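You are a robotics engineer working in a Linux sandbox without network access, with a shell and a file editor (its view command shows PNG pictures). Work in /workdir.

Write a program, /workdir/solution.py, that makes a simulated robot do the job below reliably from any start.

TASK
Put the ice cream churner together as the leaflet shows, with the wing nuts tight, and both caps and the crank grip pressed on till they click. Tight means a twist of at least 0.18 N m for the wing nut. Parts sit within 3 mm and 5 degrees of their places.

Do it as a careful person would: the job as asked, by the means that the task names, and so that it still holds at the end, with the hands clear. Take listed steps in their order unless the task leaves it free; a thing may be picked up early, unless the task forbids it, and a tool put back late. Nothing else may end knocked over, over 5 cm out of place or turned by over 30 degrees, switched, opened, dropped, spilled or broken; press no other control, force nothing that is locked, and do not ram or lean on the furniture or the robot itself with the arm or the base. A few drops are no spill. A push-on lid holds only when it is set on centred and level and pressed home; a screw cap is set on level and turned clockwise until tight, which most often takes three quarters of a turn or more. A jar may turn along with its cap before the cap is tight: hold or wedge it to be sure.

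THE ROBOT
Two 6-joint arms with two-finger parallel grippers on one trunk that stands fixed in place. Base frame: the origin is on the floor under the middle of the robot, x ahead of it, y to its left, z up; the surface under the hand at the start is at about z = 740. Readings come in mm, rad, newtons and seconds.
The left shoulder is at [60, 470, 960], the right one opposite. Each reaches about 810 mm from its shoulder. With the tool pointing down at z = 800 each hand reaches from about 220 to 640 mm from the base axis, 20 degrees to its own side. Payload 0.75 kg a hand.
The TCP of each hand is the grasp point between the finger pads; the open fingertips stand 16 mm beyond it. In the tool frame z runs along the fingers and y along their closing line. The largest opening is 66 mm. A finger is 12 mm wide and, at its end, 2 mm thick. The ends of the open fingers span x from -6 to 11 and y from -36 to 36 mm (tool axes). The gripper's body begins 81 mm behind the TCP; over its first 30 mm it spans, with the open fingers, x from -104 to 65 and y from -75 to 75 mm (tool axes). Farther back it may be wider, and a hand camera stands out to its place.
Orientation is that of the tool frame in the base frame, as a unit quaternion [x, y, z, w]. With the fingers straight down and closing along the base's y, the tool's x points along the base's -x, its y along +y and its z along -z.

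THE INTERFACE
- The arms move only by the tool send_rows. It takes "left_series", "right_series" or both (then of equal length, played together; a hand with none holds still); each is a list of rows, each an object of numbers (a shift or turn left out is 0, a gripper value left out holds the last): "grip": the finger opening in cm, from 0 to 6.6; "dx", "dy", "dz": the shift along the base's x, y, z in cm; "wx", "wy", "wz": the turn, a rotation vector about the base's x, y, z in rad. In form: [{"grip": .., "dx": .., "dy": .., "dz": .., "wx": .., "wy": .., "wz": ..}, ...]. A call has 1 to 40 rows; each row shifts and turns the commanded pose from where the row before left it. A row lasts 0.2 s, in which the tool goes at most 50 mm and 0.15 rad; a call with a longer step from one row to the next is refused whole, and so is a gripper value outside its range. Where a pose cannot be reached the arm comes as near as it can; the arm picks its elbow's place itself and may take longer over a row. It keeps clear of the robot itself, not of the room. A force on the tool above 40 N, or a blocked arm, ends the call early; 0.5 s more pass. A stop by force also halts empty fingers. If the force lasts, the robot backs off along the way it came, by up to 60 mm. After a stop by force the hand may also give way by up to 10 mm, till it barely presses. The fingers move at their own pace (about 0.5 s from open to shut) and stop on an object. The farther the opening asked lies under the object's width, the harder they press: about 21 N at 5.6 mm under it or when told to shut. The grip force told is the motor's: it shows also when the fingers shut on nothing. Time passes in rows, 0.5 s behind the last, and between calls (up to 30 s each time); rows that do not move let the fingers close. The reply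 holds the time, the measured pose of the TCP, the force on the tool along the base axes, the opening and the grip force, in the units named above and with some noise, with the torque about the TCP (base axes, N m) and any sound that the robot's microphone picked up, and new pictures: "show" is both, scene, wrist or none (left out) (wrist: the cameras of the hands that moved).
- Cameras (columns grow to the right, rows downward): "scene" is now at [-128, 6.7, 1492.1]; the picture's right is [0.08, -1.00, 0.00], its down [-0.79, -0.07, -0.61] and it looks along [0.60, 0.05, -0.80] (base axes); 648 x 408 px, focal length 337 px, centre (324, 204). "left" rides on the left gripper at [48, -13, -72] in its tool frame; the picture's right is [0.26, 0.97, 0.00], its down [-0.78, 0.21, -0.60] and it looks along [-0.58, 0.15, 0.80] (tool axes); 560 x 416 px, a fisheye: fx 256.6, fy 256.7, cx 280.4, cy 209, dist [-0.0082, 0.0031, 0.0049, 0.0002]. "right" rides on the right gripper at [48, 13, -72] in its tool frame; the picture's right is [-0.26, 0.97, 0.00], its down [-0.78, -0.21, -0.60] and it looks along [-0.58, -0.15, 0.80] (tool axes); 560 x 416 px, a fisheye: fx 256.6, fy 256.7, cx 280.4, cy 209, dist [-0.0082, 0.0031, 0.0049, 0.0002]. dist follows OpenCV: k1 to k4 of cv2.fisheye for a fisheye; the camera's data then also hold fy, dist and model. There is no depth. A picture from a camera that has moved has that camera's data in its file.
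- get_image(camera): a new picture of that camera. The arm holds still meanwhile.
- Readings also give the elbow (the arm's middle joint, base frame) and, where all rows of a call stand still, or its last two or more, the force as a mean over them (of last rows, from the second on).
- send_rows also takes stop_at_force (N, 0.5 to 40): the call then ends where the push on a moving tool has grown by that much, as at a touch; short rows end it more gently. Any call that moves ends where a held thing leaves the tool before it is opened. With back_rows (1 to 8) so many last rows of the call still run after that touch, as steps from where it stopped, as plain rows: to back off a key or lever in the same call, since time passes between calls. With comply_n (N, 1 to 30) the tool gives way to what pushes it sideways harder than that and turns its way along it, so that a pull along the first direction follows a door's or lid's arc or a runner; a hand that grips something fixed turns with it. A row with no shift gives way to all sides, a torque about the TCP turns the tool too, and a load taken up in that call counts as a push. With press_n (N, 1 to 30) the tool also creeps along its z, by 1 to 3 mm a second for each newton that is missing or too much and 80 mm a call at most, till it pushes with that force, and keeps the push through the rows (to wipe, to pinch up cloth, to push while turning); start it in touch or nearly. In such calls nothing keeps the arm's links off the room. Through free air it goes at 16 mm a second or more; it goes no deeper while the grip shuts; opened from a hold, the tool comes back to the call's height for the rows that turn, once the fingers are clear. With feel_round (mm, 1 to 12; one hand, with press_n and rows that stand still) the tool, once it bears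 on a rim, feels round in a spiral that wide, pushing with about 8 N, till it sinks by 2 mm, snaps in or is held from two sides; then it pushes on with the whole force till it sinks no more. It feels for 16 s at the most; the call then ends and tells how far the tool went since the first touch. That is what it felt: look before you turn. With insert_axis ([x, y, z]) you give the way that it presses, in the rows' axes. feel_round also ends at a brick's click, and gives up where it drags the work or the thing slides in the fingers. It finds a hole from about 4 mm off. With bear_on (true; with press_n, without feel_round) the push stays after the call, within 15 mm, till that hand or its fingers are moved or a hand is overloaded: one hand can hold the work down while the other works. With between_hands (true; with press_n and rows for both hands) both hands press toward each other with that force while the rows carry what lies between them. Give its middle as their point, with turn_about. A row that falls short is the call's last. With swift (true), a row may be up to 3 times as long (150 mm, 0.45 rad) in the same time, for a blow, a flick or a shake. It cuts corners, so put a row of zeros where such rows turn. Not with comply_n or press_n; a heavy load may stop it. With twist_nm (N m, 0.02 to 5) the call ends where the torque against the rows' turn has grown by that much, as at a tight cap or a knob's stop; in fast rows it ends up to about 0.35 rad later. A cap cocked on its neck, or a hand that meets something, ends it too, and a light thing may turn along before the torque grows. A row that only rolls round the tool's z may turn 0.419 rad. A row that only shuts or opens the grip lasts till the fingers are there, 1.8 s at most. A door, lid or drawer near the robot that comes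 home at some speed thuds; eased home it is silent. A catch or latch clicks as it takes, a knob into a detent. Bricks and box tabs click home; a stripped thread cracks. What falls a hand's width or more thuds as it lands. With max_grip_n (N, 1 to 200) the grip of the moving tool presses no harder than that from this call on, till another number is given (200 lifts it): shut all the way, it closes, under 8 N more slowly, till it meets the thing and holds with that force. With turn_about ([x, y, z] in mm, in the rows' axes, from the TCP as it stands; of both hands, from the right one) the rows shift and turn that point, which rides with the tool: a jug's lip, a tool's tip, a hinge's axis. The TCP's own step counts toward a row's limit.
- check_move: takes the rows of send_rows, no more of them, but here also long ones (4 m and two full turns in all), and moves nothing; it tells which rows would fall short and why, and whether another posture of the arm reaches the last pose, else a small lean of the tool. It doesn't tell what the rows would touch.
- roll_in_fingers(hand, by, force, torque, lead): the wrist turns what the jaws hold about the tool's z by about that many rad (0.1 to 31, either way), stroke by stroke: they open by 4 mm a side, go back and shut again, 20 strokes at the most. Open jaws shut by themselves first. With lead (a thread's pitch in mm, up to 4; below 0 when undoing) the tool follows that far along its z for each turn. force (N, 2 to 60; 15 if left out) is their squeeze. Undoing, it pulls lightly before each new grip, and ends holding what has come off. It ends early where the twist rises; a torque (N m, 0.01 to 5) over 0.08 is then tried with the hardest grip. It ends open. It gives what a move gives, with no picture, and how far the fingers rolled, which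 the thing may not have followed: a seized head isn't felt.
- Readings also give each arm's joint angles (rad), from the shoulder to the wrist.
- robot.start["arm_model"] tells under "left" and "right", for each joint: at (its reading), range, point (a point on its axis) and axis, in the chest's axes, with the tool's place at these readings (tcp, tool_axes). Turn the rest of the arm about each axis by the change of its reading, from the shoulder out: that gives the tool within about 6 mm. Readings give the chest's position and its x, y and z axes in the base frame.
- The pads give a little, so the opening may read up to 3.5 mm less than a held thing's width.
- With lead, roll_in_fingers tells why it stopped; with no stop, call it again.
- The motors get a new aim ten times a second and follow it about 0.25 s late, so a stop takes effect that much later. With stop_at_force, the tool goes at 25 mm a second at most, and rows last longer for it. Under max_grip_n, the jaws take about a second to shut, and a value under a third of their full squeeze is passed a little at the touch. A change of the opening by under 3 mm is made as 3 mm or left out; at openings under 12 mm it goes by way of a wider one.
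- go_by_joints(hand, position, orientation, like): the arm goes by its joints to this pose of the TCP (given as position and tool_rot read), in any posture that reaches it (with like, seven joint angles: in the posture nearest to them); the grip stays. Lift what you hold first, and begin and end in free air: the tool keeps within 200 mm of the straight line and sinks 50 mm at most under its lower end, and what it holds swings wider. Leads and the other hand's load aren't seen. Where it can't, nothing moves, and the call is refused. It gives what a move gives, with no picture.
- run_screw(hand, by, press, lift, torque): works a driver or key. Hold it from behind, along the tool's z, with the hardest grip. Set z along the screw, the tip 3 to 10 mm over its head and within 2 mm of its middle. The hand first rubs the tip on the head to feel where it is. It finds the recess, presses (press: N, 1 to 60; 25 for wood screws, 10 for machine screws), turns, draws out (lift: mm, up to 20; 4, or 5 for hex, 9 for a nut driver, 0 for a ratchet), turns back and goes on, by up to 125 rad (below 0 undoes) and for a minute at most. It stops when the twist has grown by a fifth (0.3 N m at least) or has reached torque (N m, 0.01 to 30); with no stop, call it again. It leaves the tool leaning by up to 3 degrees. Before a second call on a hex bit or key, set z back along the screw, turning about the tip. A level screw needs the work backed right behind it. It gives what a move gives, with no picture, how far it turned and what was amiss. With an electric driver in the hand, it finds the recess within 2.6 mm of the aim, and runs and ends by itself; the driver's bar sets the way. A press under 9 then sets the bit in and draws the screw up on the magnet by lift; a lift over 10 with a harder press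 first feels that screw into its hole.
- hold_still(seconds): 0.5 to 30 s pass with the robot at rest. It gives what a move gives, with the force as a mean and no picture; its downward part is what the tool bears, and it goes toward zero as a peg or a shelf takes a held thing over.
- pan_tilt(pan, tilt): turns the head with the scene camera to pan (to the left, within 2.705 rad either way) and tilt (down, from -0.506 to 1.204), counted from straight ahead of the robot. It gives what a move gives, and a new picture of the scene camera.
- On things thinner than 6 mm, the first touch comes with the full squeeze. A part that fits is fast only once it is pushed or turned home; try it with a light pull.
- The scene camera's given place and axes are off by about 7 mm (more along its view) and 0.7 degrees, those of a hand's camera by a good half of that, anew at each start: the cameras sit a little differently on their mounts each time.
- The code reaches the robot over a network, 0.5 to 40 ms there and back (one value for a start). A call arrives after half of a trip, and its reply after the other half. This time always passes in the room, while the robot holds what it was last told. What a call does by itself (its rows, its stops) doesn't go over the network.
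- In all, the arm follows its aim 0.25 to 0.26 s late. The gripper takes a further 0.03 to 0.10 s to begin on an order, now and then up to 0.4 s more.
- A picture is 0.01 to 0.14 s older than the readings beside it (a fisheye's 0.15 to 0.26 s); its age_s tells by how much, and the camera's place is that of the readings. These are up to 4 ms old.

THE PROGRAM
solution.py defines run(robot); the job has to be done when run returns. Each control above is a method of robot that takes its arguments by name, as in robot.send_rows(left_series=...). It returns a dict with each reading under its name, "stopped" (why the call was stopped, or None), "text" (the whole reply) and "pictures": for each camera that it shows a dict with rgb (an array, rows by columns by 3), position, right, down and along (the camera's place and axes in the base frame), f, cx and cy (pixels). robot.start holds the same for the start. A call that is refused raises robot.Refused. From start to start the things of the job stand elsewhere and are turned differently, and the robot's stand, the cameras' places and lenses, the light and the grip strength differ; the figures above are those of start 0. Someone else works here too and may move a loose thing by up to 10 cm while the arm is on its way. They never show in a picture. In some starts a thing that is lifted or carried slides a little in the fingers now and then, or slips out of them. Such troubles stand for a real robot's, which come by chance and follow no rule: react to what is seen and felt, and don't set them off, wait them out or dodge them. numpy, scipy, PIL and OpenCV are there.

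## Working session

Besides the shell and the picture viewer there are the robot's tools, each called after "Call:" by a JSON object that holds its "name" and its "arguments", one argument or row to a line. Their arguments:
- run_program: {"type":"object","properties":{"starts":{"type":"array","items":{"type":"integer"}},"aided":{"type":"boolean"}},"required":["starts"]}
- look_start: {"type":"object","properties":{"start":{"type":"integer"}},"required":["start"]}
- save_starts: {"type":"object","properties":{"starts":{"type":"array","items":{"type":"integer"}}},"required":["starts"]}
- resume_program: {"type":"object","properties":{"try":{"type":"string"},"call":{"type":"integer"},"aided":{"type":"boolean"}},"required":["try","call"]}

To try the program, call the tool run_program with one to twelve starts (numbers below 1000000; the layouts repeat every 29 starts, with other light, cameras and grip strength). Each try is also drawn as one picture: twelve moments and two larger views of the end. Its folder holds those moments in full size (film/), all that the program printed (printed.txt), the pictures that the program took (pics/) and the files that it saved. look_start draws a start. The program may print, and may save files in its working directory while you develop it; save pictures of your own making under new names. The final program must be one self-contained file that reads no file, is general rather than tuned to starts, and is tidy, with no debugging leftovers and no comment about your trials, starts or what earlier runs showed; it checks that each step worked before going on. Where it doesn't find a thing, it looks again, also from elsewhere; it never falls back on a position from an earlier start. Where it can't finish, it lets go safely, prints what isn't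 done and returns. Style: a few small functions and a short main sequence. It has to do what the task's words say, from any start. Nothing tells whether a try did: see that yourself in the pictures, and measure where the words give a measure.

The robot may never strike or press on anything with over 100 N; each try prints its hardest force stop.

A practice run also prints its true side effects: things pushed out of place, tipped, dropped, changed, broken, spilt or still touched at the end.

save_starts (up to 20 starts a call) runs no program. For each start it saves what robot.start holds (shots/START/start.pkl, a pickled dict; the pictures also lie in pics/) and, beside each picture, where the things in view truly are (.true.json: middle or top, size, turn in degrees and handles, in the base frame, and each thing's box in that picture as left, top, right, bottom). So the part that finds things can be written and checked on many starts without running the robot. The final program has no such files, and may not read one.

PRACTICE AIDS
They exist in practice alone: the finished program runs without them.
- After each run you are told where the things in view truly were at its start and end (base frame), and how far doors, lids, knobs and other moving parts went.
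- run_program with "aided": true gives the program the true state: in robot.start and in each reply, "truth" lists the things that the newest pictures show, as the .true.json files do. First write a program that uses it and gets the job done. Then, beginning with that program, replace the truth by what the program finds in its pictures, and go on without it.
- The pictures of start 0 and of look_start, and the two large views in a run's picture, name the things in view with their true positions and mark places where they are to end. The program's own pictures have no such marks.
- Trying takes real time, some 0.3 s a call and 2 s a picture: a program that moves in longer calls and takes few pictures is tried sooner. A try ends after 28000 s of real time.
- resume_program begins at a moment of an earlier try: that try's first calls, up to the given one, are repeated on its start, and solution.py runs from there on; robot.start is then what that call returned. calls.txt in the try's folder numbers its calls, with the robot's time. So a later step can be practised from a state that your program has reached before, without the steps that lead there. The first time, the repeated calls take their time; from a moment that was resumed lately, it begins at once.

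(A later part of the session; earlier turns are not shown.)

```bash
cd /workdir && cat src/plan.py src/things.py
```

```text
from things import *
from arm import *


# ---------------------------------------------------------------- room to move

def skin(x0, x1, y0, y1, z0, z1):
    axes = [np.linspace(a, b, int((b - a) / 17) + 2) for a, b in ((x0, x1), (y0, y1), (z0, z1))]
    points = np.stack(np.meshgrid(*axes), -1).reshape(-1, 3)
    return points[((points == (x0, y0, z0)) | (points == (x1, y1, z1))).any(1)]


BODY = np.r_[skin(-28, 28, -76, 76, -125, -78), skin(-108, -45, -28, 28, -150, -85),
             skin(30, 66, -30, 30, -110, -70), skin(-40, 40, -40, 40, -280, -150)]
DECK = (180, 850)  # how far ahead and how high up the hands keep off the robot's own deck
FINGER = np.r_[Shape(Hull(WEDGE), spacing=5).points, WEDGE, KNUCKLE]


def finger_points(opening):
    finger = FINGER + Y * np.reshape(opening, (-1, 1, 1)) / 2
    return np.concatenate([finger, finger * (1, -1, 1)], 1)


def carried(poses, points):
    return np.float32(points) @ np.float32(poses[..., :3, :3]).swapaxes(-1, -2) + np.float32(poses[..., None, :3, 3])


def raised(poses, height):
    return frame(Z * height) @ poses


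class Relief:
    """How high things stand all over the table."""

    CELL = 1.5

    def __init__(self, table, things):
        leaflet = cv2.dilate(np.minimum(np.cumsum(table.leaflet, 0) * CELL * 1.8, 265), np.ones((3, 3)))
        fixed = np.where(GROUND[..., 0] < DECK[0], DECK[1], TABLE + leaflet)
        self.heights = cv2.resize(np.float32(fixed), None, fx=CELL / self.CELL, fy=CELL / self.CELL)
        for thing in things:
            points = apply(thing.pose, np.r_[thing.shape.points, thing.shape.filling])
            np.maximum.at(self.heights.ravel(), self.cells(points), np.float32(points[:, 2]))
        self.widened = {}

    def cells(self, points):
        rows, columns = (np.clip((points[..., i] - GROUND[0, 0, i]) / self.CELL + 0.5, 0, size - 1).astype(np.int32)
                         for i, size in enumerate(self.heights.shape))
        return rows * self.heights.shape[1] + columns

    def room(self, points, margin):
        """How far the lowest of the points is above everything within the margin around it."""
        if margin not in self.widened:
            disc = cv2.getStructuringElement(cv2.MORPH_ELLIPSE, (round(margin / self.CELL) * 2 + 1,) * 2)
            self.widened[margin] = cv2.dilate(self.heights, disc)
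        return (points[..., 2] - self.widened[margin].take(self.cells(points))).min(-1)

    def crowding(self, tools, openings, roomy=5):
        """The cost of having the hand at these poses: infinite where it would touch something."""
        body, fingers = carried(tools, BODY), carried(tools, finger_points(openings))
        fits = (self.room(body, 10) > 3) & (self.room(fingers, 1.5) > -0.5)
        return np.where(fits, 0.4 * (self.room(body, 20) < 10) + 0.6 * (self.room(fingers, roomy) < -0.5), np.inf)


def strain(arm, tools, rise):
    """The cost of the postures for these tool poses: infinite if the arm cannot also rise from there."""
    spare = np.minimum(leeway(arm.angles(tools)), leeway(arm.angles(raised(tools, rise))))
    tilt = np.arccos(np.clip(-tools[..., 2, 2], -1, 1))
    return np.where((spare > 0.04) & (tilt < 1.25), tilt ** 2 + 0.08 / np.maximum(spare, 0.04), np.inf)


# ---------------------------------------------------------------- grasps

AROUND = np.radians(np.arange(0, 360, 10))
RISES = {"tub": 90, "pack": 120, "can": 135, "dasher": 140, "lid": 90}


Pinch = namedtuple("Pinch", "frame width cost askew", defaults=(0.0, (0, 0, 0)))


def pinches(kind):
    """Where a thing may be pinched (y is the closing line), and how far askew the fingers may come at it."""
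    def across(point, bearing):
        return frame(point, Z * (bearing - np.pi / 2))

    def around(height, width):
        return [Pinch(across(Z * height, bearing), width) for bearing in AROUND[:18]]

    def wall(radius, height, width):
        return [Pinch(across((*polar(radius, bearing), height), bearing), width) for bearing in AROUND]

    def end_to_end(height, length):
        return [Pinch(frame((0, 2 * up, height), X * up * np.pi / 2), length, 3, (lean, 0, askew))
                for up in (1, -1) for lean in (0, -0.12, 0.12) for askew in (0, -0.25, 0.25)]

    slants = np.arange(-2, 3) * 0.3
    return {
        "tub": wall(74, 70, 9), "can": wall(41.5, 103, 2), "dasher": around(130, 10), "lid": around(19, 25.4),
        "pack": [Pinch(across((*polar(56.5, along), 86 - 8 * abs(lean)), along), 21, 4 * abs(along), (lean, 0, askew))
                 for along in (0, -0.25, 0.25) for lean in slants for askew in slants],
        "bridge": [Pinch(across(point, bearing), width, cost, (0, 0, askew)) for askew in (0, -0.25, 0.25)
                   for point, bearing, width, cost in (((0, -27, 7), 0, 30, 0), ((25, 0, 7), np.pi / 2, 34, 1),
                                                       ((-25, 0, 7), np.pi / 2, 34, 1))],
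        "large gear": around(15, 21), "small gear": around(15, 19), "grip": around(26, 19) + end_to_end(22.5, 45),
        "black cap": around(9.5, 17.6), "white cap": around(9.5, 15),
        "nut": [Pinch(across(Z * 15, 0), 34), Pinch(across(Z * 7.5, np.pi / 2), 14), *end_to_end(5.6, 11.2)]}[kind]


class Grasps:
    """All the ways to hold a kind of thing: the tool's pose in its frame, before and after the fingers square it."""

    def __init__(self, kind):
        self.kind = kind
        tilts = np.radians(np.arange(-180, 180, 5 if kind in ("nut", "bridge") else 10))
        turns = [turned(Y, tilt) @ flip @ frame(-PINCH) for flip in quarters(2) for tilt in tilts]
        rows = [(p.frame @ frame(turn=p.askew) @ turn, p.frame @ turn, p.width, p.cost, norm(p.askew))
                for p in pinches(kind) for turn in turns]
        self.poses, self.squared, self.widths, costs, askew = map(np.array, zip(*rows))
        self.costs, self.openings = costs + 7 * askew, np.minimum(self.widths + 12 + 30 * askew, OPEN)
        self.askew, by_the_hub = askew, (self.squared[:, 2, 2] < -0.999) & (self.widths < 15)
        if kind == "nut":  # the wings' tips lie so low that only nearly upright fingers are sure to catch them
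            self.costs += 6 * (1.69 - np.arccos(-self.squared[:, 2, 2].clip(-1, 1))) ** 2 * (self.widths > 30)
        self.final = np.where(by_the_hub | (kind != "nut"), 0, np.inf)

    def own_costs(self, table, pose, holds):
        """What each grasp costs with only the thing itself and the table top in the way."""
        pose = frame((400, 0, pose[2, 3]), pose[:3, :3])
        tools, costs = pose @ holds, np.full(len(holds), np.inf)
        down = (tools[:, 2, 2] < -0.3) & (abs((pose @ self.squared)[:, 2, 1]) < 0.4)
        costs[down] = Relief(table, [Thing(self.kind, pose)]).crowding(tools[down], self.openings[down], 3)
        return costs + self.costs

    def efforts(self, arms, poses, holds, own, relief=None):
        """The cost of each grasp by each arm, for the thing at each of the poses."""
        tools = poses[:, None] @ holds[np.isfinite(own)]
        costs = np.full((len(poses), len(arms), len(own)), np.inf)
        costs[..., np.isfinite(own)] = np.stack([strain(a, tools, RISES.get(self.kind, 70)) for a in arms], 1)
        costs += own
        for chunk in np.array_split(np.argwhere(np.isfinite(costs)), 1 + costs.size // 6000) if relief else ():
            pose, _, grasp = chunk.T
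            costs[tuple(chunk.T)] += relief.crowding(poses[pose] @ holds[grasp], self.openings[grasp])
        return costs


grasps_for = cache(Grasps)


# ---------------------------------------------------------------- routes

REGRASP = 4.0
Route = namedtuple("Route", "cost arm grasp places costs")


def free_spots(table, thing, others, stance, count=350):
    """Poses on the table, in the given stance, where there is room for the thing, with their costs."""
    free = np.uint8(table.vacant).copy()
    for other in others:
        outline = cv2.convexHull(np.float32(apply(other.pose, other.shape.points)[:, 1::-1] - GROUND[0, 0, ::-1]))
        cv2.fillConvexPoly(free, np.int32(outline / CELL), 0)
    space = cv2.distanceTransform(free, cv2.DIST_L2, 5) * CELL
    tries = np.random.default_rng(0).uniform((250, -1, 0), (660, 1, 2 * np.pi), (3000, 3))
    tries[:, 1] *= 200 + 380 * tries[:, 1] ** 4
    middle = frame(apply(stance, thing.shape.middle) * (-1, -1, 0)) @ stance
    spots = np.array([upright(*spot, 0) @ middle for spot in tries])
    room = on_plan(space, carried(spots, thing.shape.filling[:80])).min(1)
    spots, room = spots[room > 22][:count], room[room > 22][:count]
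    return spots, np.maximum(55 - room, 0) / 20


def pick_costs(arms, table, thing, relief):
    """What it costs each arm to pick a thing up by each grasp."""
    thing.square_up()
    grasps = grasps_for(thing.kind)
    own = grasps.own_costs(table, thing.pose, grasps.poses)
    return grasps.efforts(arms, thing.pose[None], grasps.poses, own, relief)[0]


def route(arms, table, thing, others, goals, reserved=()):
    """The best way to take a thing toward one of its goals, setting it down on the way if need be."""
    grasps, relief = grasps_for(thing.kind), Relief(table, others)
    picks, standing = pick_costs(arms, table, thing, relief), grasps.own_costs(table, upright(0, 0), grasps.squared)
    puts = grasps.efforts(arms, goals, grasps.squared, standing + grasps.final, relief).min(0, initial=np.inf)
    relief, places, costs = Relief(table, [*others, *reserved]), [goals], [np.zeros(len(goals))]
    totals, stances = picks + puts, [upright(0, 0)]
    if lean_of(thing.pose) > 0.7:
        stances += [upright(0, 0, z=TABLE + 7.4 * np.sin(abs(lean))) @ turned(X, lean)
                    for lean in (-0.33, 0.33, -0.48, 0.48) if thing.kind == "nut"] + [thing.pose]
    puts = np.minimum(puts, 6 * REGRASP)
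    for stance in stances:
        spots, fees = free_spots(table, thing, [*others, *reserved], stance)
        fees += REGRASP + 3 * min(lean_of(stance), 1)
        onward = 6 * REGRASP
        if totals.min() > picks.min() + fees.min(initial=np.inf):
            own = grasps.own_costs(table, stance, grasps.squared)
            own[(picks.min(0) > picks.min() + 5) & (grasps.costs > 1.5)] = np.inf
            there = grasps.efforts(arms, spots, grasps.squared, own, relief)
            for _ in range(2):
                onward = (there + puts).min((1, 2))
                detours = (there + (fees + onward)[:, None, None]).min(0)
                puts = np.minimum(puts, detours)
            totals = np.minimum(totals, picks + detours)
        places.append(spots)
        costs.append(fees + onward)
    arm, grasp = np.unravel_index(totals.argmin(), totals.shape)
    costs[0] += grasps.final[grasp]
    return Route(totals.min(), arms[arm], grasp, np.concatenate(places), np.concatenate(costs))


def best_place(arm, thing, hold, opening, relief, way):
    """The index of the place on a route that suits the way the thing is now held, or None."""
    tools = way.places @ hold
    costs = way.costs + strain(arm, tools, RISES.get(thing.kind, 70))
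    costs[np.isfinite(costs)] += relief.crowding(tools[np.isfinite(costs)], opening)
    return costs.argmin() if np.isfinite(costs.min()) else None


def distance_to(starts, ends, points):
    """How near each stretch on the table comes to the points."""
    along, offsets = (ends - starts)[:, None], points[:, :2] - starts[:, None]
    shares = np.clip((offsets * along).sum(2) / np.maximum((along * along).sum(2), 1), 0, 1)
    return np.linalg.norm(offsets - shares[..., None] * along, axis=2).min(1)


def churner_at(site):
    """The room that the churner takes up there, whichever way round its bridge goes."""
    return [Thing("tub", site)] + [Thing("bridge", raised(site, POST_TOP) @ turn) for turn in quarters(2)]


def work_site(arms, table, tub, others, inertia=3):
    """Where the tub should stand for both arms to work on it, and the things that are in its way there."""
    here = np.r_[tub.pose[:2, 3], yaw_of(tub.pose)]
    sites = lattice((280, -150, here[2] - 1.5), (480, 200, here[2] - 1), 10).reshape(-1, 3)
    sites = np.r_[[here], np.concatenate([sites + Z * turn for turn in np.arange(0, 3.1, 0.15)])]
    shoulders = np.array([shoulder(side)[:2] for side in SIDES])[:, None]
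    studs = np.array([np.linalg.norm(sites[:, :2] + polar(post, sites[:, 2]) - shoulders, axis=2)
                      for post in (POST, -POST)])
    middle = np.linalg.norm(sites[:, :2] - shoulders, axis=2)
    costs = (np.maximum(studs.min(1).max(0) - 510, 0) / 15) ** 2 + (np.maximum(middle - 520, 0) ** 2).sum(0) / 45 ** 2
    nut_side = int(sum(t.middle[1] for t in others if t.kind == "nut") < 0)
    costs += np.clip(studs[:, nut_side].max(0) - 515, 0, 25) / 2
    costs += 100 * (on_plan(cv2.distanceTransform(table.open, cv2.DIST_L2, 5), sites[None])[0] * CELL < 85)
    costs[1:] += inertia + np.linalg.norm(sites[1:] - here, axis=1) / 150 + abs(sites[1:, 2] - here[2])
    starts = np.broadcast_to(here[:2], (len(sites), 2))
    blocks = np.array([distance_to(starts, sites[:, :2], apply(t.pose, t.shape.filling[:40])) < 112 for t in others])
    blocks[:, 0] = False

    def effort(thing, around):
        return pick_costs(arms, table, thing, Relief(table, around)).min()

    fees = [100 if t.kind in ("rest", "bridge") else 2.5 + 8 * (effort(t, [tub]) > 3) for t in others]
    checked = set()
    while (best := (costs + fees @ blocks).argmin()) not in checked:
        checked.add(best)
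        site, alike = upright(*sites[best]), np.linalg.norm((sites - sites[best]) * (1, 1, 60), axis=1) < 16
        for i, thing in enumerate(others):
            if thing.kind != "rest" and norm(thing.middle[:2] - site[:2, 3]) < 200 and not blocks[i, best]:
                blocks[i, alike] |= effort(thing, churner_at(site)) > max(effort(thing, []) + 1.5, 3)
    return upright(*sites[best]), [t for t, block in zip(others, blocks[:, best]) if block]
from fit import *
from parts import *


# ---------------------------------------------------------------- finding the parts

STANDING, LYING, ON_ITS_HUB = np.eye(4), turned(X, np.pi / 2), turned(X, 1.69)
Kind = namedtuple("Kind", "count tint period starts stances")
KINDS = {  # the turn after which a kind looks the same, the turns to try, and how it may lie, as laid out first
    "tub": Kind(1, "wood", np.pi, 8, [STANDING]),
    "pack": Kind(4, "blue", 2 * np.pi, 6, [STANDING, turned(Y, np.pi / 2), turned(Y, -np.pi / 2)]),
    "large gear": Kind(1, "brass", 2 * np.pi, 1, [STANDING]), "lid": Kind(1, "white", 0, 1, [STANDING]),
    "bridge": Kind(1, "red", 2 * np.pi, 4, [STANDING]), "can": Kind(1, "dark", 0, 1, [STANDING, LYING]),
    "dasher": Kind(1, "white", np.pi / 2, 3, [STANDING, LYING @ turned(Z, np.pi / 4)]),
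    "small gear": Kind(1, "brass", np.pi / 2, 1, [STANDING]), "rest": Kind(1, "wood", np.pi, 4, [STANDING]),
    "grip": Kind(1, "wood", 0, 1, [LYING, STANDING]), "white cap": Kind(1, "white", 0, 1, [STANDING, LYING]),
    "black cap": Kind(1, "dark", 0, 1, [STANDING, LYING]),
    "nut": Kind(2, "steel", np.pi, 4, [ON_ITS_HUB, STANDING])}
ALIKE = {"large gear": quarters(32), "small gear": quarters(12)[:3], "grip": [np.eye(4), frame(Z * 45, X * np.pi)]}
CELL = 4.0
GROUND = lattice((100, -800), (1000, 900), CELL)


class Thing:
    seated = tight = False
    score = votes = 0

    def __init__(self, kind, pose):
        self.kind, self.shape, self.pose = kind, SHAPES[kind], pose

    @property
    def middle(self):
        return apply(self.pose, self.shape.middle)

    @property
    def movable(self):
        return not self.seated and self.kind not in ("tub", "rest")

    @property
    def done(self):
        return self.tight if self.kind == "nut" else self.seated

    @property
    def least(self):
        """The share of its edges that pictures have to show for it to count as there."""
        return {"tub": 0.28, "can": 0.28, "dasher": 0.34, "bridge": 0.32}.get(self.kind, 0.37)

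    def freedom(self, shift, swing):
        """The spread of its pose as it lies on the table, on something else or in its seat."""
        perched = self.kind == "bridge" or apply(self.pose, self.shape.points)[:, 2].min() > TABLE + 6
        loose, lying = 0.5 * (perched and not self.seated), lean_of(self.pose) > 0.7
        spins = bool(KINDS[self.kind].period or lying)
        spread = np.diag([shift, shift, shift * loose, swing * loose, swing * loose, swing * spins])
        if self.kind == "bridge" and self.seated:
            spread[3:, 3] = 0.06 * self.pose[:3, 0]
        if self.kind == "nut" and lying:
            spread[3:, 3] = 0.1 * self.pose[:3, 2]
        return about(self.middle - self.pose[:3, 3]) @ spread[:, spread.any(0)]

    def square_up(self):
        """Takes a nut on its side to lie with level wings, as it will between the fingers."""
        if self.kind == "nut" and lean_of(self.pose) > 0.7:
            lying = upright(0, 0, np.arctan2(self.pose[0, 2], -self.pose[1, 2]), TABLE + 7.35) @ ON_ITS_HUB
            self.pose = frame((self.middle - apply(lying, self.shape.middle)) * (1, 1, 0)) @ lying


def orient(views, thing, others=()):
    """Chooses among the poses in which a thing looks nearly alike, by its last solid, which tells them apart."""
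    if thing.kind not in ALIKE:
        return
    sign, votes = Shape(thing.shape.solids[-1], spacing=0.5), np.zeros(len(ALIKE[thing.kind]))
    for i, turn in enumerate(ALIKE[thing.kind]):
        pose = thing.pose @ turn
        if thing.kind == "grip":
            pose = Fit(views, sign, pose, (1, 1, 0.5, 0, 0, 0), others, wide=False).pose
        for view in views:
            trace = Trace(view, sign, pose, [(thing.shape, pose), *others], 2000)
            if len(trace.index):
                votes[i] += (trace.misfits(1.2)[1] - 0.2) @ trace.lengths
    best = (thing.votes + votes).argmax()
    thing.pose, thing.votes = thing.pose @ ALIKE[thing.kind][best], np.roll(thing.votes + votes, -best)


def solids(things, but=None):
    return [(t.shape, t.pose) for t in things if t is not but]


def on_plan(plan, points):
    """What a plan of the ground holds at these points."""
    return sample(plan, (points[..., 1::-1] - GROUND[0, 0, ::-1]) / CELL)


class Table:
    """A plan of the table: where it is bare, and where it is open, that is clear of the leaflet."""

    def __init__(self, views):
        seen = np.sort([sample(v.colour("table") * v.clear, v.pixels(level(GROUND, TABLE))) for v in views], 0)
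        self.bare = seen[-1 - len(views) // 8:].mean(0)
        bare = cv2.morphologyEx(np.uint8(self.bare > 0.4), cv2.MORPH_OPEN, np.ones((5, 5)))
        outline = max(cv2.findContours(bare, cv2.RETR_EXTERNAL, cv2.CHAIN_APPROX_SIMPLE)[0], key=cv2.contourArea)
        self.top = cv2.fillConvexPoly(bare * 0, cv2.convexHull(outline), 1)
        hidden = (1 - bare) * (GROUND[..., 0] > 560) * np.maximum.accumulate(self.top)
        self.leaflet = cv2.morphologyEx(hidden, cv2.MORPH_OPEN, np.ones((10, 85)), borderValue=0)
        self.leaflet = np.maximum.accumulate(cv2.dilate(self.leaflet, np.ones((5, 25))) * hidden)
        self.open = self.vacant = cv2.erode(self.top * (1 - self.leaflet), np.ones((3, 3)))

    def avoid(self, point):
        """Keeps whatever covers the table near a point from being taken as room to set things down."""
        covered = cv2.morphologyEx(np.uint8(self.bare < 0.4), cv2.MORPH_OPEN, np.ones((2, 2)))
        self.vacant = self.vacant * (1 - covered * (np.linalg.norm(GROUND - point[:2], axis=2) < 125))


def unexplained(view, table, things):
    """Which pixels show neither the room nor the robot nor one of these things."""
    free = view.clear * on_plan(table.open, view.on_level(lattice((0, 0), view.clear.shape, 1)[..., ::-1], TABLE))
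    for thing in things:
        for solid in thing.shape.solids:
            pixels = view.pixels(apply(thing.pose, solid.ends[:, 0]))
            if abs(pixels).max() < 1500:
                cv2.fillConvexPoly(free, cv2.convexHull(np.int32(pixels)), 0)
    return np.float32(cv2.erode(free, np.ones((3, 3))))


def guesses(views, table, kind, known, stance, shaded):
    """Poses on the table in which a thing of that kind would cover its colour, the best first."""
    shape, rng = SHAPES[kind], np.random.default_rng(0)
    body = shape.filling[:60] if kind != "can" else level(np.r_[circle(38, 12), circle(15, 4)], 114)
    height = TABLE - apply(stance, shape.points)[:, 2].min() + 12 * (kind == "bridge")
    lying = frame((*-apply(stance, body).mean(0)[:2], height)) @ stance
    body, outline = apply(lying, body), apply(lying, shape.points)
    ring = outline[(outline[:, :2] @ circle(1, 12).T).argmax(0)] + level(circle(7, 12), 0)
    masks = [unexplained(view, table, known) for view in views]
    layers = [np.dstack([view.colour(KINDS[kind].tint, shaded) * mask, mask]) for view, mask in zip(views, masks)]

    def paint(points):
        like, seen = sum(sample(layer, view.pixels(points)) for view, layer in zip(views, layers)).T
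        return (like / (seen + 0.3 * np.sqrt(len(views)))).T

    def merit(places):
        turns, shifts = Rotation.from_rotvec(places[:, 2:] * -Z).as_matrix(), level(places[:, None, :2], 0)
        return paint(body @ turns + shifts).mean(1) * (0.1 + on_plan(table.bare, ring @ turns + shifts).mean(1))

    size = np.linalg.norm(body[:, :2], axis=1).mean()
    heat = cv2.GaussianBlur(paint(level(GROUND, body[:, 2].mean())), (0, 0), size / CELL / 2) * table.open
    peaks = np.argwhere((heat == cv2.dilate(heat, np.ones((int(size / 3) + 5,) * 2))) & (heat > 0.04))
    found = []
    for cell in peaks[np.argsort(-heat[tuple(peaks.T)])][:8]:
        places = np.c_[GROUND[tuple(cell)] + rng.normal(0, 2 + size / 4, (300, 2)), rng.uniform(0, 7, 300)]
        places = np.repeat(places[np.argsort(-merit(places))[:10]], 20, 0) + rng.normal(0, (2, 2, 0.1), (200, 3))
        merits = merit(places)
        found.append((merits.max(), upright(*places[merits.argmax()], 0) @ lying))
    return sorted(found, key=lambda guess: -guess[0])


def best_views(views, thing, count):
    """The views that show most of the thing."""
    points = apply(thing.pose, thing.shape.filling[:30])
    shown = [sample(v.clear, v.pixels(points)).mean() ** 2 / norm(v.pose[:3, 3] - thing.middle) for v in views]
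    return [views[i] for i in np.argsort(shown)[::-1][:count]]


def settle(views, thing, others, shift, swing, all_round=False):
    """Fits a thing to the views, if asked from several turns about its middle, and tells how well it fits."""
    views, fits, kind = best_views(views, thing, 4), [], KINDS[thing.kind]
    period, starts = (2 * np.pi, 2 * kind.starts) if lean_of(thing.pose) > 0.7 else (kind.period, kind.starts)
    for angle in np.arange(starts if all_round else 1) * period / starts:
        start = Thing(thing.kind, frame(thing.middle, Z * angle) @ frame(-thing.middle) @ thing.pose)
        fits.append(Fit(views, thing.shape, start.pose, start.freedom(shift, swing), solids(others, thing)))
    best = max(fits, key=lambda fit: fit.score)
    unhidden = sum(len(Trace(view, thing.shape, best.pose).index) for view in views)
    thing.pose, thing.score = best.pose, best.score * min(1, best.seen / (0.6 * unhidden + 1))
    return thing.score


def find(views, table, kind, known, stances, shaded=False):
    """One more thing of a kind, or None if the views show none."""
    found = []
    for stance in stances:
        options, tried = guesses(views, table, kind, known, stance, shaded), []
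        for merit, pose in options:
            if merit > 0.4 * options[0][0] and not any(thing.score > 0.52 for _, thing in tried):
                thing = Thing(kind, pose)
                score = settle(views, thing, known, 8, 0.25, all_round=True)
                tried.append((merit * score ** 3 * (1.4 if stance is stances[0] else 1), thing))
        found += tried
    thing = max(found, key=lambda pair: pair[0], default=(0, None))[1]
    return thing if thing and thing.score > thing.least + 0.03 else None
```

```bash
cd /workdir && cat src/parts.py src/hand.py src/fit.py src/tune.py; cat devlib.py ed.py v.py s.py
```

```text
from shapes import *


# ---------------------------------------------------------------- the parts (mm, each standing as it is fitted)

POST, POST_TOP, TUB_FLOOR = 90.0, 150.0, 11.7
AXLE, CRANK = np.array([0, -55.4]), np.array([29.0, 0])


def pin(radius, low, high, at=(0, 0), taper=4.0):
    return spun((0, low), (radius, low), (radius, high - taper), (0.45 * radius, high), (0, high), at=at)


def teeth(count, tip, root, phase=0.0):
    flank = [(root, 2.1), ((root + tip) / 2, 1.8), (tip, 0.8)]
    corners = [(r, -w) for r, w in flank] + flank[::-1]
    return [polar(r, phase + 2 * np.pi * k / count + w / r) for k in range(count) for r, w in corners]


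def square(half):
    return [(half, half), (-half, half), (-half, -half), (half, -half)]


def quarters(count=4):
    return [turned(Z, 2 * np.pi * k / count) for k in range(count)]


ARC = np.radians(np.linspace(-39.5, 39.5, 13))
WING = [(6.9, 2.6), (13, 6), (17, 16.2), (14.9, 20), (9.8, 19), (5.8, 11.8)]
SHAPES = {
    "tub": Shape(
        spun((0, 0), (78, 0), (78, 13), (78.6, 13), (78.6, 23), (78, 23), (78, 64.5), (78.6, 64.5), (78.6, 74.5),
             (78, 74.5), (78, 89.5), (69.7, 89.5), (69.7, TUB_FLOOR), (0, TUB_FLOOR)),
        spun((43, TUB_FLOOR), (45, TUB_FLOOR), (45, 18), (43, 18)),
        *[box(51, 69.7, -1.8, 1.8, TUB_FLOOR, 68.5, turn) for turn in quarters()],
        *[box(78, 100, -11, 11, 49, 85.5, turn) for turn in quarters(2)],
        *[rod(7, 85.5, POST_TOP, (x, 0)) for x in (POST, -POST)],
        *[pin(2.9, POST_TOP, 166, (x, 0), 2.5) for x in (POST, -POST)], spacing=2.5),
    "pack": Shape(Solid(np.r_[polar(67, ARC), polar(46, ARC[::-1])], (0, 96)), rod(5, 96, 99, (56.4, 0)), spacing=2),
    "can": Shape(spun((0, 0), (42, 0), (42, 115), (41, 115), (41, 1.5), (0, 1.5)), spacing=2),
    "dasher": Shape(
        rod(5, 0, 141), Solid(square(3), (141, 159)), pin(2.4, 159, 172, taper=2.3),
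        *[box(29.5, 38, -1.5, 1.5, 0, 88.2, turn) for turn in quarters()],
        *[box(5, 29.5, -1.5, 1.5, low, high, turn) for turn in quarters()
          for low, high in ((0, 6.7), (39.7, 48), (81.3, 88.2))]),
    "lid": Shape(spun((5.4, 0), (40, 0), (40, 6), (44, 6), (44, 10), (12.7, 10), (12.7, 26), (5.4, 26))),
    "bridge": Shape(
        Solid([(-103, 17), (-103, -17), (-15, -17), (-15, -69.5), (15, -69.5), (15, -17), (103, -17), (103, 17)],
              (0, 8)),
        rod(8, 8, 9, AXLE), pin(4, 9, 38, AXLE), mark(circle(5.4), 8),
        *[mark(circle(3.4, at=(x, 0)), 8) for x in (POST, -POST)], spacing=1.2),
    "large gear": Shape(Solid(teeth(32, 42, 36.9, np.pi / 32), (0, 8)), rod(10.5, 8, 20), mark(circle(4.2), 20),
                        pin(2.9, 8, 28, CRANK), spacing=1.2),
    "small gear": Shape(Solid(teeth(12, 17, 12), (0, 8)), rod(9.5, 8, 20), mark(square(3.2), 20), spacing=0.8),
    "nut": Shape(spun((3.2, 0), (7.4, 0), (6.1, 11.2), (3.2, 11.2)),
                 *[Solid(WING, (-1.6, 1.6), turn @ turned(X, np.pi / 2)) for turn in quarters(2)], spacing=0.7),
    "grip": Shape(spun((3, 0), (9.5, 0), (9.5, 43), (7.5, 45), (0, 45), (0, 20), (3, 20)), spacing=1),
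    "black cap": Shape(rod(8.8, 0, 16, tip=2), spacing=0.8),
    "white cap": Shape(rod(7.5, 0, 16, tip=2), spacing=0.8),
    "rest": Shape(*[box(48.7, 61, -30, 30, 0, 12.5, turn) for turn in quarters(2)], box(-49, 49, -8.4, 8.4, 0, 3)),
}
from shapes import *
from kine import *


# ---------------------------------------------------------------- the hand (tool frame)

PINCH = np.array([2.7, 0, 13.0])
WEDGE = [(7.6, 0, 16.7), (-2.1, 0, 16.5), (-27.4, 6.9, -53.2), (17.2, 5.6, -35), (7.6, 1.7, 16.7),
         (-2.1, 1.7, 16.5), (17.7, 24.7, -35), (-27.4, 24, -53.2)]
KNUCKLE = [(x, y, z) for y in (6, 26.5) for x, z in
           ((17.5, -36), (24, -45), (25.5, -52), (22, -58), (18, -81), (-22, -81), (-27.4, -56))]


def camera_mount(side):
    s = SIDES[side]
    axes = np.array([[0.2565 * s, 0.9666, 0], [-0.7757, 0.2057 * s, -0.5966], [-0.5766, 0.1531 * s, 0.8025]])
    return frame((48.3, -12.8 * s, -72.1), Rotation.from_matrix(axes.T).as_matrix())


def both_fingers(corners, opening):
    return [(np.array(corners) + Y * opening / 2) * (1, s, 1) for s in (1, -1)]


@cache
def fingers(opening, piece=tuple(WEDGE)):
    return Shape(*[Hull(corners) for corners in both_fingers(piece, opening)], spacing=1.2)


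def mask_fingers(view, mount, opening):
    """Marks the pixels that show the fingers as not clear."""
    for piece in (WEDGE, KNUCKLE):
        points = fingers(round(opening), tuple(piece)).points
        for finger in (points[points[:, 1] >= 0], points[points[:, 1] <= 0]):
            view.cover(apply(view.pose @ inv(mount), finger))
from view import *


# ---------------------------------------------------------------- fitting shapes to pictures

BINS = 8


def edge_maps(view):
    """Edge strength in per cent by direction, at the blurs 4, 2 and 1 px."""
    if view.maps is None:
        gx, gy = (cv2.Sobel(view.tone, -1, i, 1 - i) / 8 for i in (1, 0))
        xx, xy, yy = (gx * gx).sum(2), (gx * gy).sum(2), (gy * gy).sum(2)
        strength = np.sqrt(xx + yy) + 1e-6
        layers = []
        for c, s in polar(1, np.arange(BINS) * np.pi / BINS):
            aligned = np.float32((c * c * xx + 2 * c * s * xy + s * s * yy) / strength ** 2) ** 4
            layers.append(aligned * strength ** 2 / (strength ** 2 + 0.15) * view.clear)
        sharp = np.stack(layers, -1)
        sharp = 100 * sharp - 50 * cv2.blur(sharp, (9, 9))
        view.maps = {1: np.int8(sharp)}
        for blur in (2, 4):
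            wide = cv2.dilate(sharp, np.ones((blur + 1, blur + 1)))
            view.maps[blur] = np.int8(cv2.GaussianBlur(wide, (0, 0), blur * 0.6))
    return view.maps


class Trace:
    """The visible edge points of a posed shape, and how their pixels move with the pose."""

    def __init__(self, view, shape, pose, others=(), most=400):
        self.view, self.index = view, visible_edges(view, shape, pose, others, most)
        self.local, self.pieces = shape.points[self.index], shape.pieces[self.index]
        self.move_to(pose)

    def move_to(self, pose):
        points = apply(pose, self.local)
        self.pixels, self.normals, self.lengths = across(self.view, points, self.pieces @ pose[:3, :3].T)
        self.weights = np.minimum(self.lengths, 2 * np.median(self.lengths) if len(points) else 1)
        self.weights /= self.weights.sum() + 1e-9
        arms = points - pose[:3, 3]
        shifts = np.array([np.broadcast_to(e, arms.shape) for e in (X, Y, Z)] + [np.cross(e, arms) for e in (X, Y, Z)])
        self.motion = (self.view.pixels(points + 1e-3 * shifts) - self.pixels) / 1e-3
        self.slopes = np.einsum("knj,nj->nk", self.motion, self.normals)

    def scores(self, steps, blur):
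        """How well the edges lie on the picture's after each of these steps."""
        maps = edge_maps(self.view)[blur]
        spots = np.float32(steps) @ np.float32(self.motion.reshape(6, -1)) + np.float32(self.pixels.ravel() + 0.5)
        columns = np.clip(spots[:, 0::2], 0, maps.shape[1] - 1).astype(np.int32)
        rows = np.clip(spots[:, 1::2], 0, maps.shape[0] - 1).astype(np.int32)
        bins = np.round(np.arctan2(self.normals[:, 1], self.normals[:, 0]) * BINS / np.pi).astype(np.int32) % BINS
        return maps.take((rows * maps.shape[1] + columns) * BINS + bins) @ np.float32(self.weights)

    def misfits(self, reach):
        """For each point the offset of the nearest good edge, and the trust in it."""
        offsets, slope = contrast(self.view, self.pixels, self.normals, reach + 1)
        a, b, c = slope[:, :-2], slope[:, 1:-1], slope[:, 2:]
        places = offsets[1:-1] + 0.25 * (a - c) / np.minimum(a - 2 * b + c, -1e-6)
        trust = ((b > a) & (b >= c)) * b ** 2 / (b ** 2 + 0.1) / (1 + (2 * places / reach) ** 2) ** 2
        best = np.arange(len(trust)), trust.argmax(1)
        return places[best], trust[best]

    def evidence(self, reach):
        """What the edges tell about a step of the pose: the two sides of its normal equations."""
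        misfit, trust = self.misfits(reach)
        weighted = self.slopes.T * trust * self.weights * 300
        return weighted @ self.slopes, weighted @ misfit


def search(traces, spread, offset, rng):
    """The step within the spread that lays the edges best, by a population that narrows down."""
    stiffness = sum((t.slopes @ spread).T * t.weights @ (t.slopes @ spread) for t in traces) / len(traces)
    reach = np.sqrt(np.trace(stiffness))
    crowd = rng.standard_normal((int(np.clip(reach * 250, 600, 4000)), spread.shape[1])) * 1.2 - offset
    crowd[0] = 0
    for blur, jitter in ((4, 2.5), (4, 1.5), (2, 1.2), (2, 0.8), (1, 0.6), (1, 0.3))[0 if reach > 4 else 2:]:
        merit = sum(t.scores(crowd @ spread.T, blur) for t in traces) - ((crowd + offset) ** 2).sum(1) / 2
        best = crowd[np.argsort(-merit)[:len(crowd) // 12]]
        shape = np.linalg.cholesky(np.linalg.inv(stiffness / jitter ** 2 + 4 * np.eye(len(stiffness))))
        crowd = np.r_[best, np.repeat(best, 10, 0) + rng.standard_normal((10 * len(best), len(shape))) @ shape.T]
    return crowd[0]


class Fit:
    """The pose of a shape as one or more views show it.

    The spread says how far the guess may be off: six deviations, or the columns of a matrix.
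    """

    def __init__(self, views, shape, guess, spread, others=(), wide=True):
        views = views if isinstance(views, list) else [views]
        spread = np.diag(spread)[:, np.array(spread) > 0] if np.ndim(spread) == 1 else spread
        self.pose, self.score, self.seen, self.known = guess, 0.0, 0, np.zeros((6, 6))
        offset, rng = np.zeros(spread.shape[1]), np.random.default_rng(0)
        for reaches in ((), (), (2.5, 2), (1.5, 1.2, 1.2))[0 if wide else 2:]:
            traces = [t for t in (Trace(v, shape, self.pose, others) for v in views) if len(t.index) > 11]
            if not traces:
                return
            if not reaches:
                offset = offset + search(traces, spread, offset, rng)
                self.pose = nudged(guess, spread @ offset)
            for reach in reaches:
                offset = offset + self.refine(traces, spread, offset, reach)
                self.pose = nudged(guess, spread @ offset)
                for trace in traces:
                    trace.move_to(self.pose)
        self.score = np.mean([t.misfits(2.0)[1] @ t.weights for t in traces])
        self.seen, self.strain = sum(len(t.index) for t in traces), norm(offset)

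    def refine(self, traces, spread, offset, reach):
        self.known, pull = map(sum, zip(*(trace.evidence(reach) for trace in traces)))
        return np.linalg.solve(spread.T @ self.known @ spread + np.eye(len(offset)), spread.T @ pull - offset)


def camera_spread(view, pose, shift, swing):
    """The spread of a thing's seeming pose when the camera's own is unsure."""
    arm = pose[:3, 3] - view.pose[:3, 3]
    return np.array([np.r_[e * shift, 0, 0, 0] for e in (X, Y, Z)]
                    + [np.r_[np.cross(e, arm), e] * swing for e in (X, Y, Z)]).T
from things import *
from arm import *


# ---------------------------------------------------------------- calibration

ERRORS = np.array([0.05] * 6 + [3, 3, 3, 0.006, 0.006, 0.001])
SURVEY = [(0.15, 290, 1000, 0, -0.3, 0), (0.05, 420, 1030, 0.35, 0.5, 0), (-0.45, 440, 1010, 0.35, 1.2, -0.9),
          (-0.5, 340, 980, 0, 2.5, 0), (-0.75, 520, 1040, 0.5, 0, 0), (-0.85, 450, 990, 0.35, -1.3, 1.2),
          (-1.1, 500, 980, 0.15, -0.4, 0), (-0.7, 360, 1020, 0.25, -2.4, -1.4)]
WANDER = np.repeat([0.8, 0.003], 3)


def find_mount(arm, views):
    """Finds how the camera sits on the hand, from the edges of the open fingers."""
    plain = [View(view.picture, camera_mount(arm.side)) for view in views]
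    knuckles = [(fingers(OPEN, tuple(KNUCKLE)), np.eye(4))]
    fit = Fit(plain, fingers(OPEN), np.eye(4), camera_spread(plain[0], np.eye(4), 4, 0.007), knuckles)
    arm.mount = inv(fit.pose) @ camera_mount(arm.side)


def align(view, things, shift, swing):
    """Corrects the pose of a view by the things in it."""
    group = Shape(*[Placed(solid, thing.pose) for thing in things for solid in thing.shape.solids], spacing=3)
    fit = Fit(view, group, np.eye(4), camera_spread(view, np.eye(4), shift, swing))
    view.pose = inv(fit.pose) @ view.pose


def calibrate(arms, views, things):
    """Adjusts the arms' errors, the views' poses and the things' poses to each other."""
    sizes = [12] * len(arms) + [6] * len(views) + [t.freedom(1, 1).shape[1] for t in things]
    slot = dict(zip(arms + views + things, np.split(np.eye(sum(sizes)), np.cumsum(sizes))))
    traces = [(v, t, Trace(v, t.shape, t.pose, solids(things, t), 120)) for v in views for t in things]
    for reach in (3, 3, 2, 2, 1.5, 1.2):
        terms = [(slot[arm], np.diag(ERRORS ** -2), -arm.errors / ERRORS ** 2) for arm in arms]
        for view in views:
            rows, weights = slot[view], np.repeat([8, 0.012], 3) ** -2
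            miss = gap(view.pose, View.stated(view.picture))
            if view.arm:
                side, q = view.arm.side, view.q + view.arm.offsets
                joints = about(forward(side, q)[:3, 3] - view.pose[:3, 3]) @ jacobian(side, q)
                rows = rows - np.c_[joints, about(shoulder(side) - view.pose[:3, 3])] @ slot[view.arm]
                miss = gap(view.pose, view.arm.pose(view.q) @ view.arm.mount)
                weights = WANDER ** -2 / (1 + norm(miss / WANDER) ** 2 / 25)
            terms.append((rows, np.diag(weights), weights * miss))
        for view, thing, trace in traces:
            if len(trace.index) > 11:
                trace.move_to(thing.pose)
                known, pull = trace.evidence(reach)
                depth = np.r_[thing.middle - view.pose[:3, 3], 0, 0, 0] * 0.03
                blind = np.eye(6) - np.outer(known @ depth, depth) / (depth @ known @ depth + 8)
                known, pull = blind @ known, blind @ pull
                carried = about(view.pose[:3, 3] - thing.pose[:3, 3]) @ slot[view]
                terms.append((thing.freedom(1, 0.02) @ slot[thing] - carried, known / 8, pull / 8))
        step = np.linalg.solve(sum(rows.T @ known @ rows for rows, known, _ in terms) + np.eye(sum(sizes)) / 100,
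                               sum(rows.T @ pull for rows, _, pull in terms))
        for arm in arms:
            arm.correct(arm.errors + slot[arm] @ step)
        for view in views:
            view.pose = nudged(view.pose, slot[view] @ step)
        for thing in things:
            thing.pose = nudged(thing.pose, thing.freedom(1, 0.02) @ slot[thing] @ step)


def find_all(views, table, kinds, things, fallen=False):
    """Adds to the known things those that are missing."""
    for shaded, kind in product((False, True), kinds):
        while sum(thing.kind == kind for thing in things) < KINDS[kind].count:
            thing = find(views, table, kind, things, KINDS[kind].stances[:None if fallen else 1], shaded)
            if not thing:
                break
            things.append(thing)
    return things


def understand(arms, scene, views):
    """Calibrates the arms by the things in their pictures, and gives the table and the things."""
    things = sorted(find_all([scene], Table([scene]), list(KINDS)[:5], []), key=lambda thing: -thing.score)
    things = things[:4] + [thing for thing in things[4:] if thing.score > 0.47]
    if not things:
        raise Lost("no parts are to be seen")
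    for arm in arms:
        find_mount(arm, [view for view in views if view.arm is arm][:3])
    for swing in (0.05, 0.012):
        for view in views:
            view.pose = view.arm.pose(view.q) @ view.arm.mount
            align(view, things, 100 * swing + 3, swing)
        calibrate(arms, [scene] + views, things)
    for view in views:
        view.pose = view.arm.pose(view.q) @ view.arm.mount
    table = Table([scene] + views)
    things = find_all([scene] + views, table, KINDS, [])
    for thing in things:
        orient(best_views(views, thing, 6), thing, solids(things, thing))
    calibrate(arms, [scene] + views, things)
    table = Table([scene] + views)
    for bridge in (thing for thing in things if thing.kind == "bridge"):
        table.avoid(bridge.middle)
    return table, things


def tour(robot, arms, move, round_=0):
    """Looks the table over with the head and with both hands, from other places in each round."""
    views = []
    for arm in arms:
        move(arm, arm.home())
    scene = View(robot.pan_tilt(pan=0, tilt=0.9)["pictures"]["scene"])
    for arm in arms:
        for stance in SURVEY:
            move(arm, arm.over(*stance + np.sin(2.0 * round_) * np.array([0.14, 0, 0, 0, 0.45, 0])))
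            views.append(arm.look())
        move(arm, arm.home())
    return scene, views
"""dev: counting robot, state save/load"""
import sys,os; os.environ['OMP_NUM_THREADS']='1'; os.environ['OPENBLAS_NUM_THREADS']='1'
sys.path.insert(0,'/workdir/src')
import pickle, numpy as np
np.set_printoptions(precision=2,suppress=True,linewidth=170)
DEG=np.array([1,1,1,57.3,57.3,57.3])
class Counted:
    def __init__(s,robot,n=0): s.__dict__.update(r=robot,n=n,start=robot.start,Refused=robot.Refused)
    def __getattr__(s,k):
        f=getattr(s.r,k)
        def call(**kw):
            s.n+=1
            if s.n>getattr(Counted,'LIMIT',1e9): raise SystemExit('call limit')
            return f(**kw)
        return call
class Saver(pickle.Pickler):
    def persistent_id(s,o):
        from shapes import Shape
        from parts import SHAPES
        if isinstance(o,Counted): return 'robot'
        if isinstance(o,Shape):
            for k,v in SHAPES.items():
                if v is o: return k
def save(robot,name,state):
    with open(f'{name}.state','wb') as f: Saver(f).dump((robot.n,state))
    print('saved',name,'call',robot.n)
def load(robot,path):
    from parts import SHAPES
    r=Counted(robot) if robot else None
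    class L(pickle.Unpickler):
        def persistent_load(s,k): return r if k=='robot' else SHAPES[k]
    n,state=L(open('/workdir/runs/'+path+'.state','rb')).load()
    if r: r.n=n
    if hasattr(state,'things'): state.__dict__.setdefault('clues',[]); state.__dict__.setdefault('drags',0)
    return r,state
def truth(robot,*names):
    r=robot.get_image(camera='scene')
    for t in r['truth']['things'] if isinstance(r['truth'],dict) else r['truth']:
        if any(n in t['name'] for n in names): print('TRUE',{k:t[k] for k in t if k not in('box','size')})
def log_views(bench):
    """every wrist view goes to views.pkl with the calibrated poses"""
    from arm import Arm
    plain=Arm.look
    def look(arm):
        v=plain(arm)
        with open('views.pkl','ab') as f:
            pickle.dump(dict(n=arm.robot.n,side=arm.side,picture=v.picture,pose=v.pose,tool=v.tool,mount=arm.mount,opening=arm.opening,q=arm.q,
                 held=arm.held and arm.held.kind,hold=arm.hold,things=[(t.kind,t.pose) for t in bench.things],truth=arm.reply.get('truth')),f)
        return v
    Arm.look=look
    send=Arm.send
    def logged(arm,aims,*a,**k):
        q0=arm.q
        try: send(arm,aims,*a,**k)
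        finally:
            if 'heard:' in arm.reply['text']: print('  HEARD',arm.robot.n,arm.reply['text'].partition('heard:')[2])
        r=arm.reply
        with open('sends.pkl','ab') as f:
            pickle.dump(dict(n=arm.robot.n,side=arm.side,aims=aims,q0=q0,q=arm.q,t=r['t'],w=np.r_[r[arm.side+'_wrist_force'],r[arm.side+'_moment']],held=arm.held and arm.held.kind,stopped=arm.stopped,trim=arm.trim.copy(),text=r['text']),f)
    Arm.send=logged
def records(path):
    out=[]
    with open(f'/workdir/runs/{path}.pkl','rb') as f:
        while True:
            try: out.append(pickle.load(f))
            except EOFError: return out
def views(run):
    from view import View
    from hand import mask_fingers
    out={}
    with open(f'/workdir/runs/{run}/views.pkl','rb') as f:
        while True:
            try: d=pickle.load(f)
            except EOFError: return out
            v=View(d['picture'],d['pose']); mask_fingers(v,d['mount'],d['opening']); v.__dict__.update({k:d[k] for k in d if k not in('picture','pose')}); out[d['n']]=v
def world(s):
    """calibrated survey of run 015: arms, table, things, views"""
    from c8 import offline
    from parts import SHAPES
    class L(pickle.Unpickler):
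        def persistent_load(s,k): return SHAPES[k]
    arms,table,things,poses=L(open(f'/workdir/tmp/w{s}.pkl','rb')).load()
    _,V=offline(s)
    for v,p in zip(V,poses): v.pose=p
    return arms,table,things,V
def hooks(r,troubles):
    import job,time
    count=[0]; t0=time.time(); last=[-1]
    def keep(bench):
        if r.n!=last[0]:
            last[0]=r.n
            with open(f'm{r.n}.state','wb') as f: Saver(f).dump((r.n,bench))
            import resource; print('STATE',r.n,'real %.0f s cpu %.0f s rss %d'%(time.time()-t0,time.process_time(),resource.getrusage(0).ru_maxrss/1000),flush=True)
    def say(*a,**k):
        print(*a,'@',r.n,flush=True)
        if a and str(a[0]).startswith('Trying') and 'otherwise' not in a[0]:
            count[0]+=1
            if count[0]>troubles: raise SystemExit
    job.keep=keep; job.print=say
def dev_run(robot,troubles=10):
    """full job with logging; gives up after so many troubles"""
    import job
    r=Counted(robot); hooks(r,troubles)
    def watch(bench):
        log_views(bench)
        print('things',[(t.kind,float(round(t.score,2))) for t in bench.things])
    job.watch=watch
    try: job.run(r)
    except SystemExit: print('GAVE UP (dev limit)')
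def dev_resume(robot,path,troubles=5,upto=None,lost=False):
    """the rest of the job from a saved state"""
    import job
    r,bench=load(robot,path); log_views(bench); hooks(r,troubles)
    steps=['tub']*(not any(t.seated for t in bench.things))+list(job.SEATS)
    try:
        if lost: bench.take_stock()
        for k in steps:
            if not job.persist(bench,k): print('FAILED',k); break
            if k==upto: break
        for arm in bench.arms: bench.travel(arm,arm.home())
    except SystemExit: print('GAVE UP (dev limit)')
def edit(name,*pairs):
    s=open(f'/workdir/src/{name}.py').read()
    for a,b in pairs:
        if isinstance(a,tuple):
            i=s.index(a[0]); j=s.index(a[1],i) if a[1] else len(s); s=s[:i]+b+s[j:]
        else:
            assert s.count(a)==1,(name,a,s.count(a)); s=s.replace(a,b)
    open(f'/workdir/src/{name}.py','w').write(s)
# v.py RUN KINDS CALLS... : overlay of the believed poses on logged views
from devlib import *
from calib import draw,sheet
from job import *
V=views(sys.argv[1]); kinds=sys.argv[2].split(',')
if len(sys.argv)<4: print([(n,v.held) for n,v in V.items()]); sys.exit()
ims=[]
for n in sys.argv[3:]:
    v=V[int(n)]; items=[]
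    T=[(k,p) for k,p in v.things if k==kinds[0]]
    k,p=min(T,key=lambda t:norm(t[1][:3,3]-v.tool[:3,3]))
    if v.held==k: p=v.tool@inv(v.hold)
    items=[(SHAPES[k],p)]
    A=v.pixels(apply(p,SHAPES[k].points)); c=(A.min(0)+A.max(0))/2; r=(A.max(0)-A.min(0)).max()/2+int(os.environ.get('PAD',25)); size=int(os.environ.get('SIZE',520))
    items+=[(SHAPES[k],v.tool@inv(v.hold) if v.held==k else p) for k,p in v.things if k in kinds[1:]]
    s=size/(2*r); lo=c-r
    im=cv2.warpAffine(v.rgb[...,::-1].copy(),np.array([[s,0,-lo[0]*s],[0,s,-lo[1]*s]]),(size,size),flags=cv2.INTER_CUBIC)
    if not os.environ.get('RAW'):
      for (S,p),col in zip(items,[(255,0,255),(0,255,255),(0,255,0),(255,255,0),(0,0,255)]*5):
        for q in v.pixels(apply(p,S.points[visible_edges(v,S,p,[o for o in items if o[1] is not p],3000)])): cv2.circle(im,tuple(np.round((q-lo)*s*16).astype(int)),12,col,-1,cv2.LINE_AA,4)
    cv2.putText(im,n,(4,14),0,0.5,(0,255,255),1); ims.append(im)
sheet(ims,cols=min(3,len(ims)))
# s.py RUN FROM TO : the logged sends
from devlib import *
from job import *
for d in records(sys.argv[1]+'/sends'):
    if int(sys.argv[2])<=d['n']<=int(sys.argv[3]):
        print(d['n'],d['side'][0],len(d['aims']),'t %.1f'%d['t'],'aim',np.array(d['aims'][-1]),'q',d['q'],'tcp',forward(d['side'],d['q'])[:3,3],'w',d['w'],d['held'],d['stopped'])
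```

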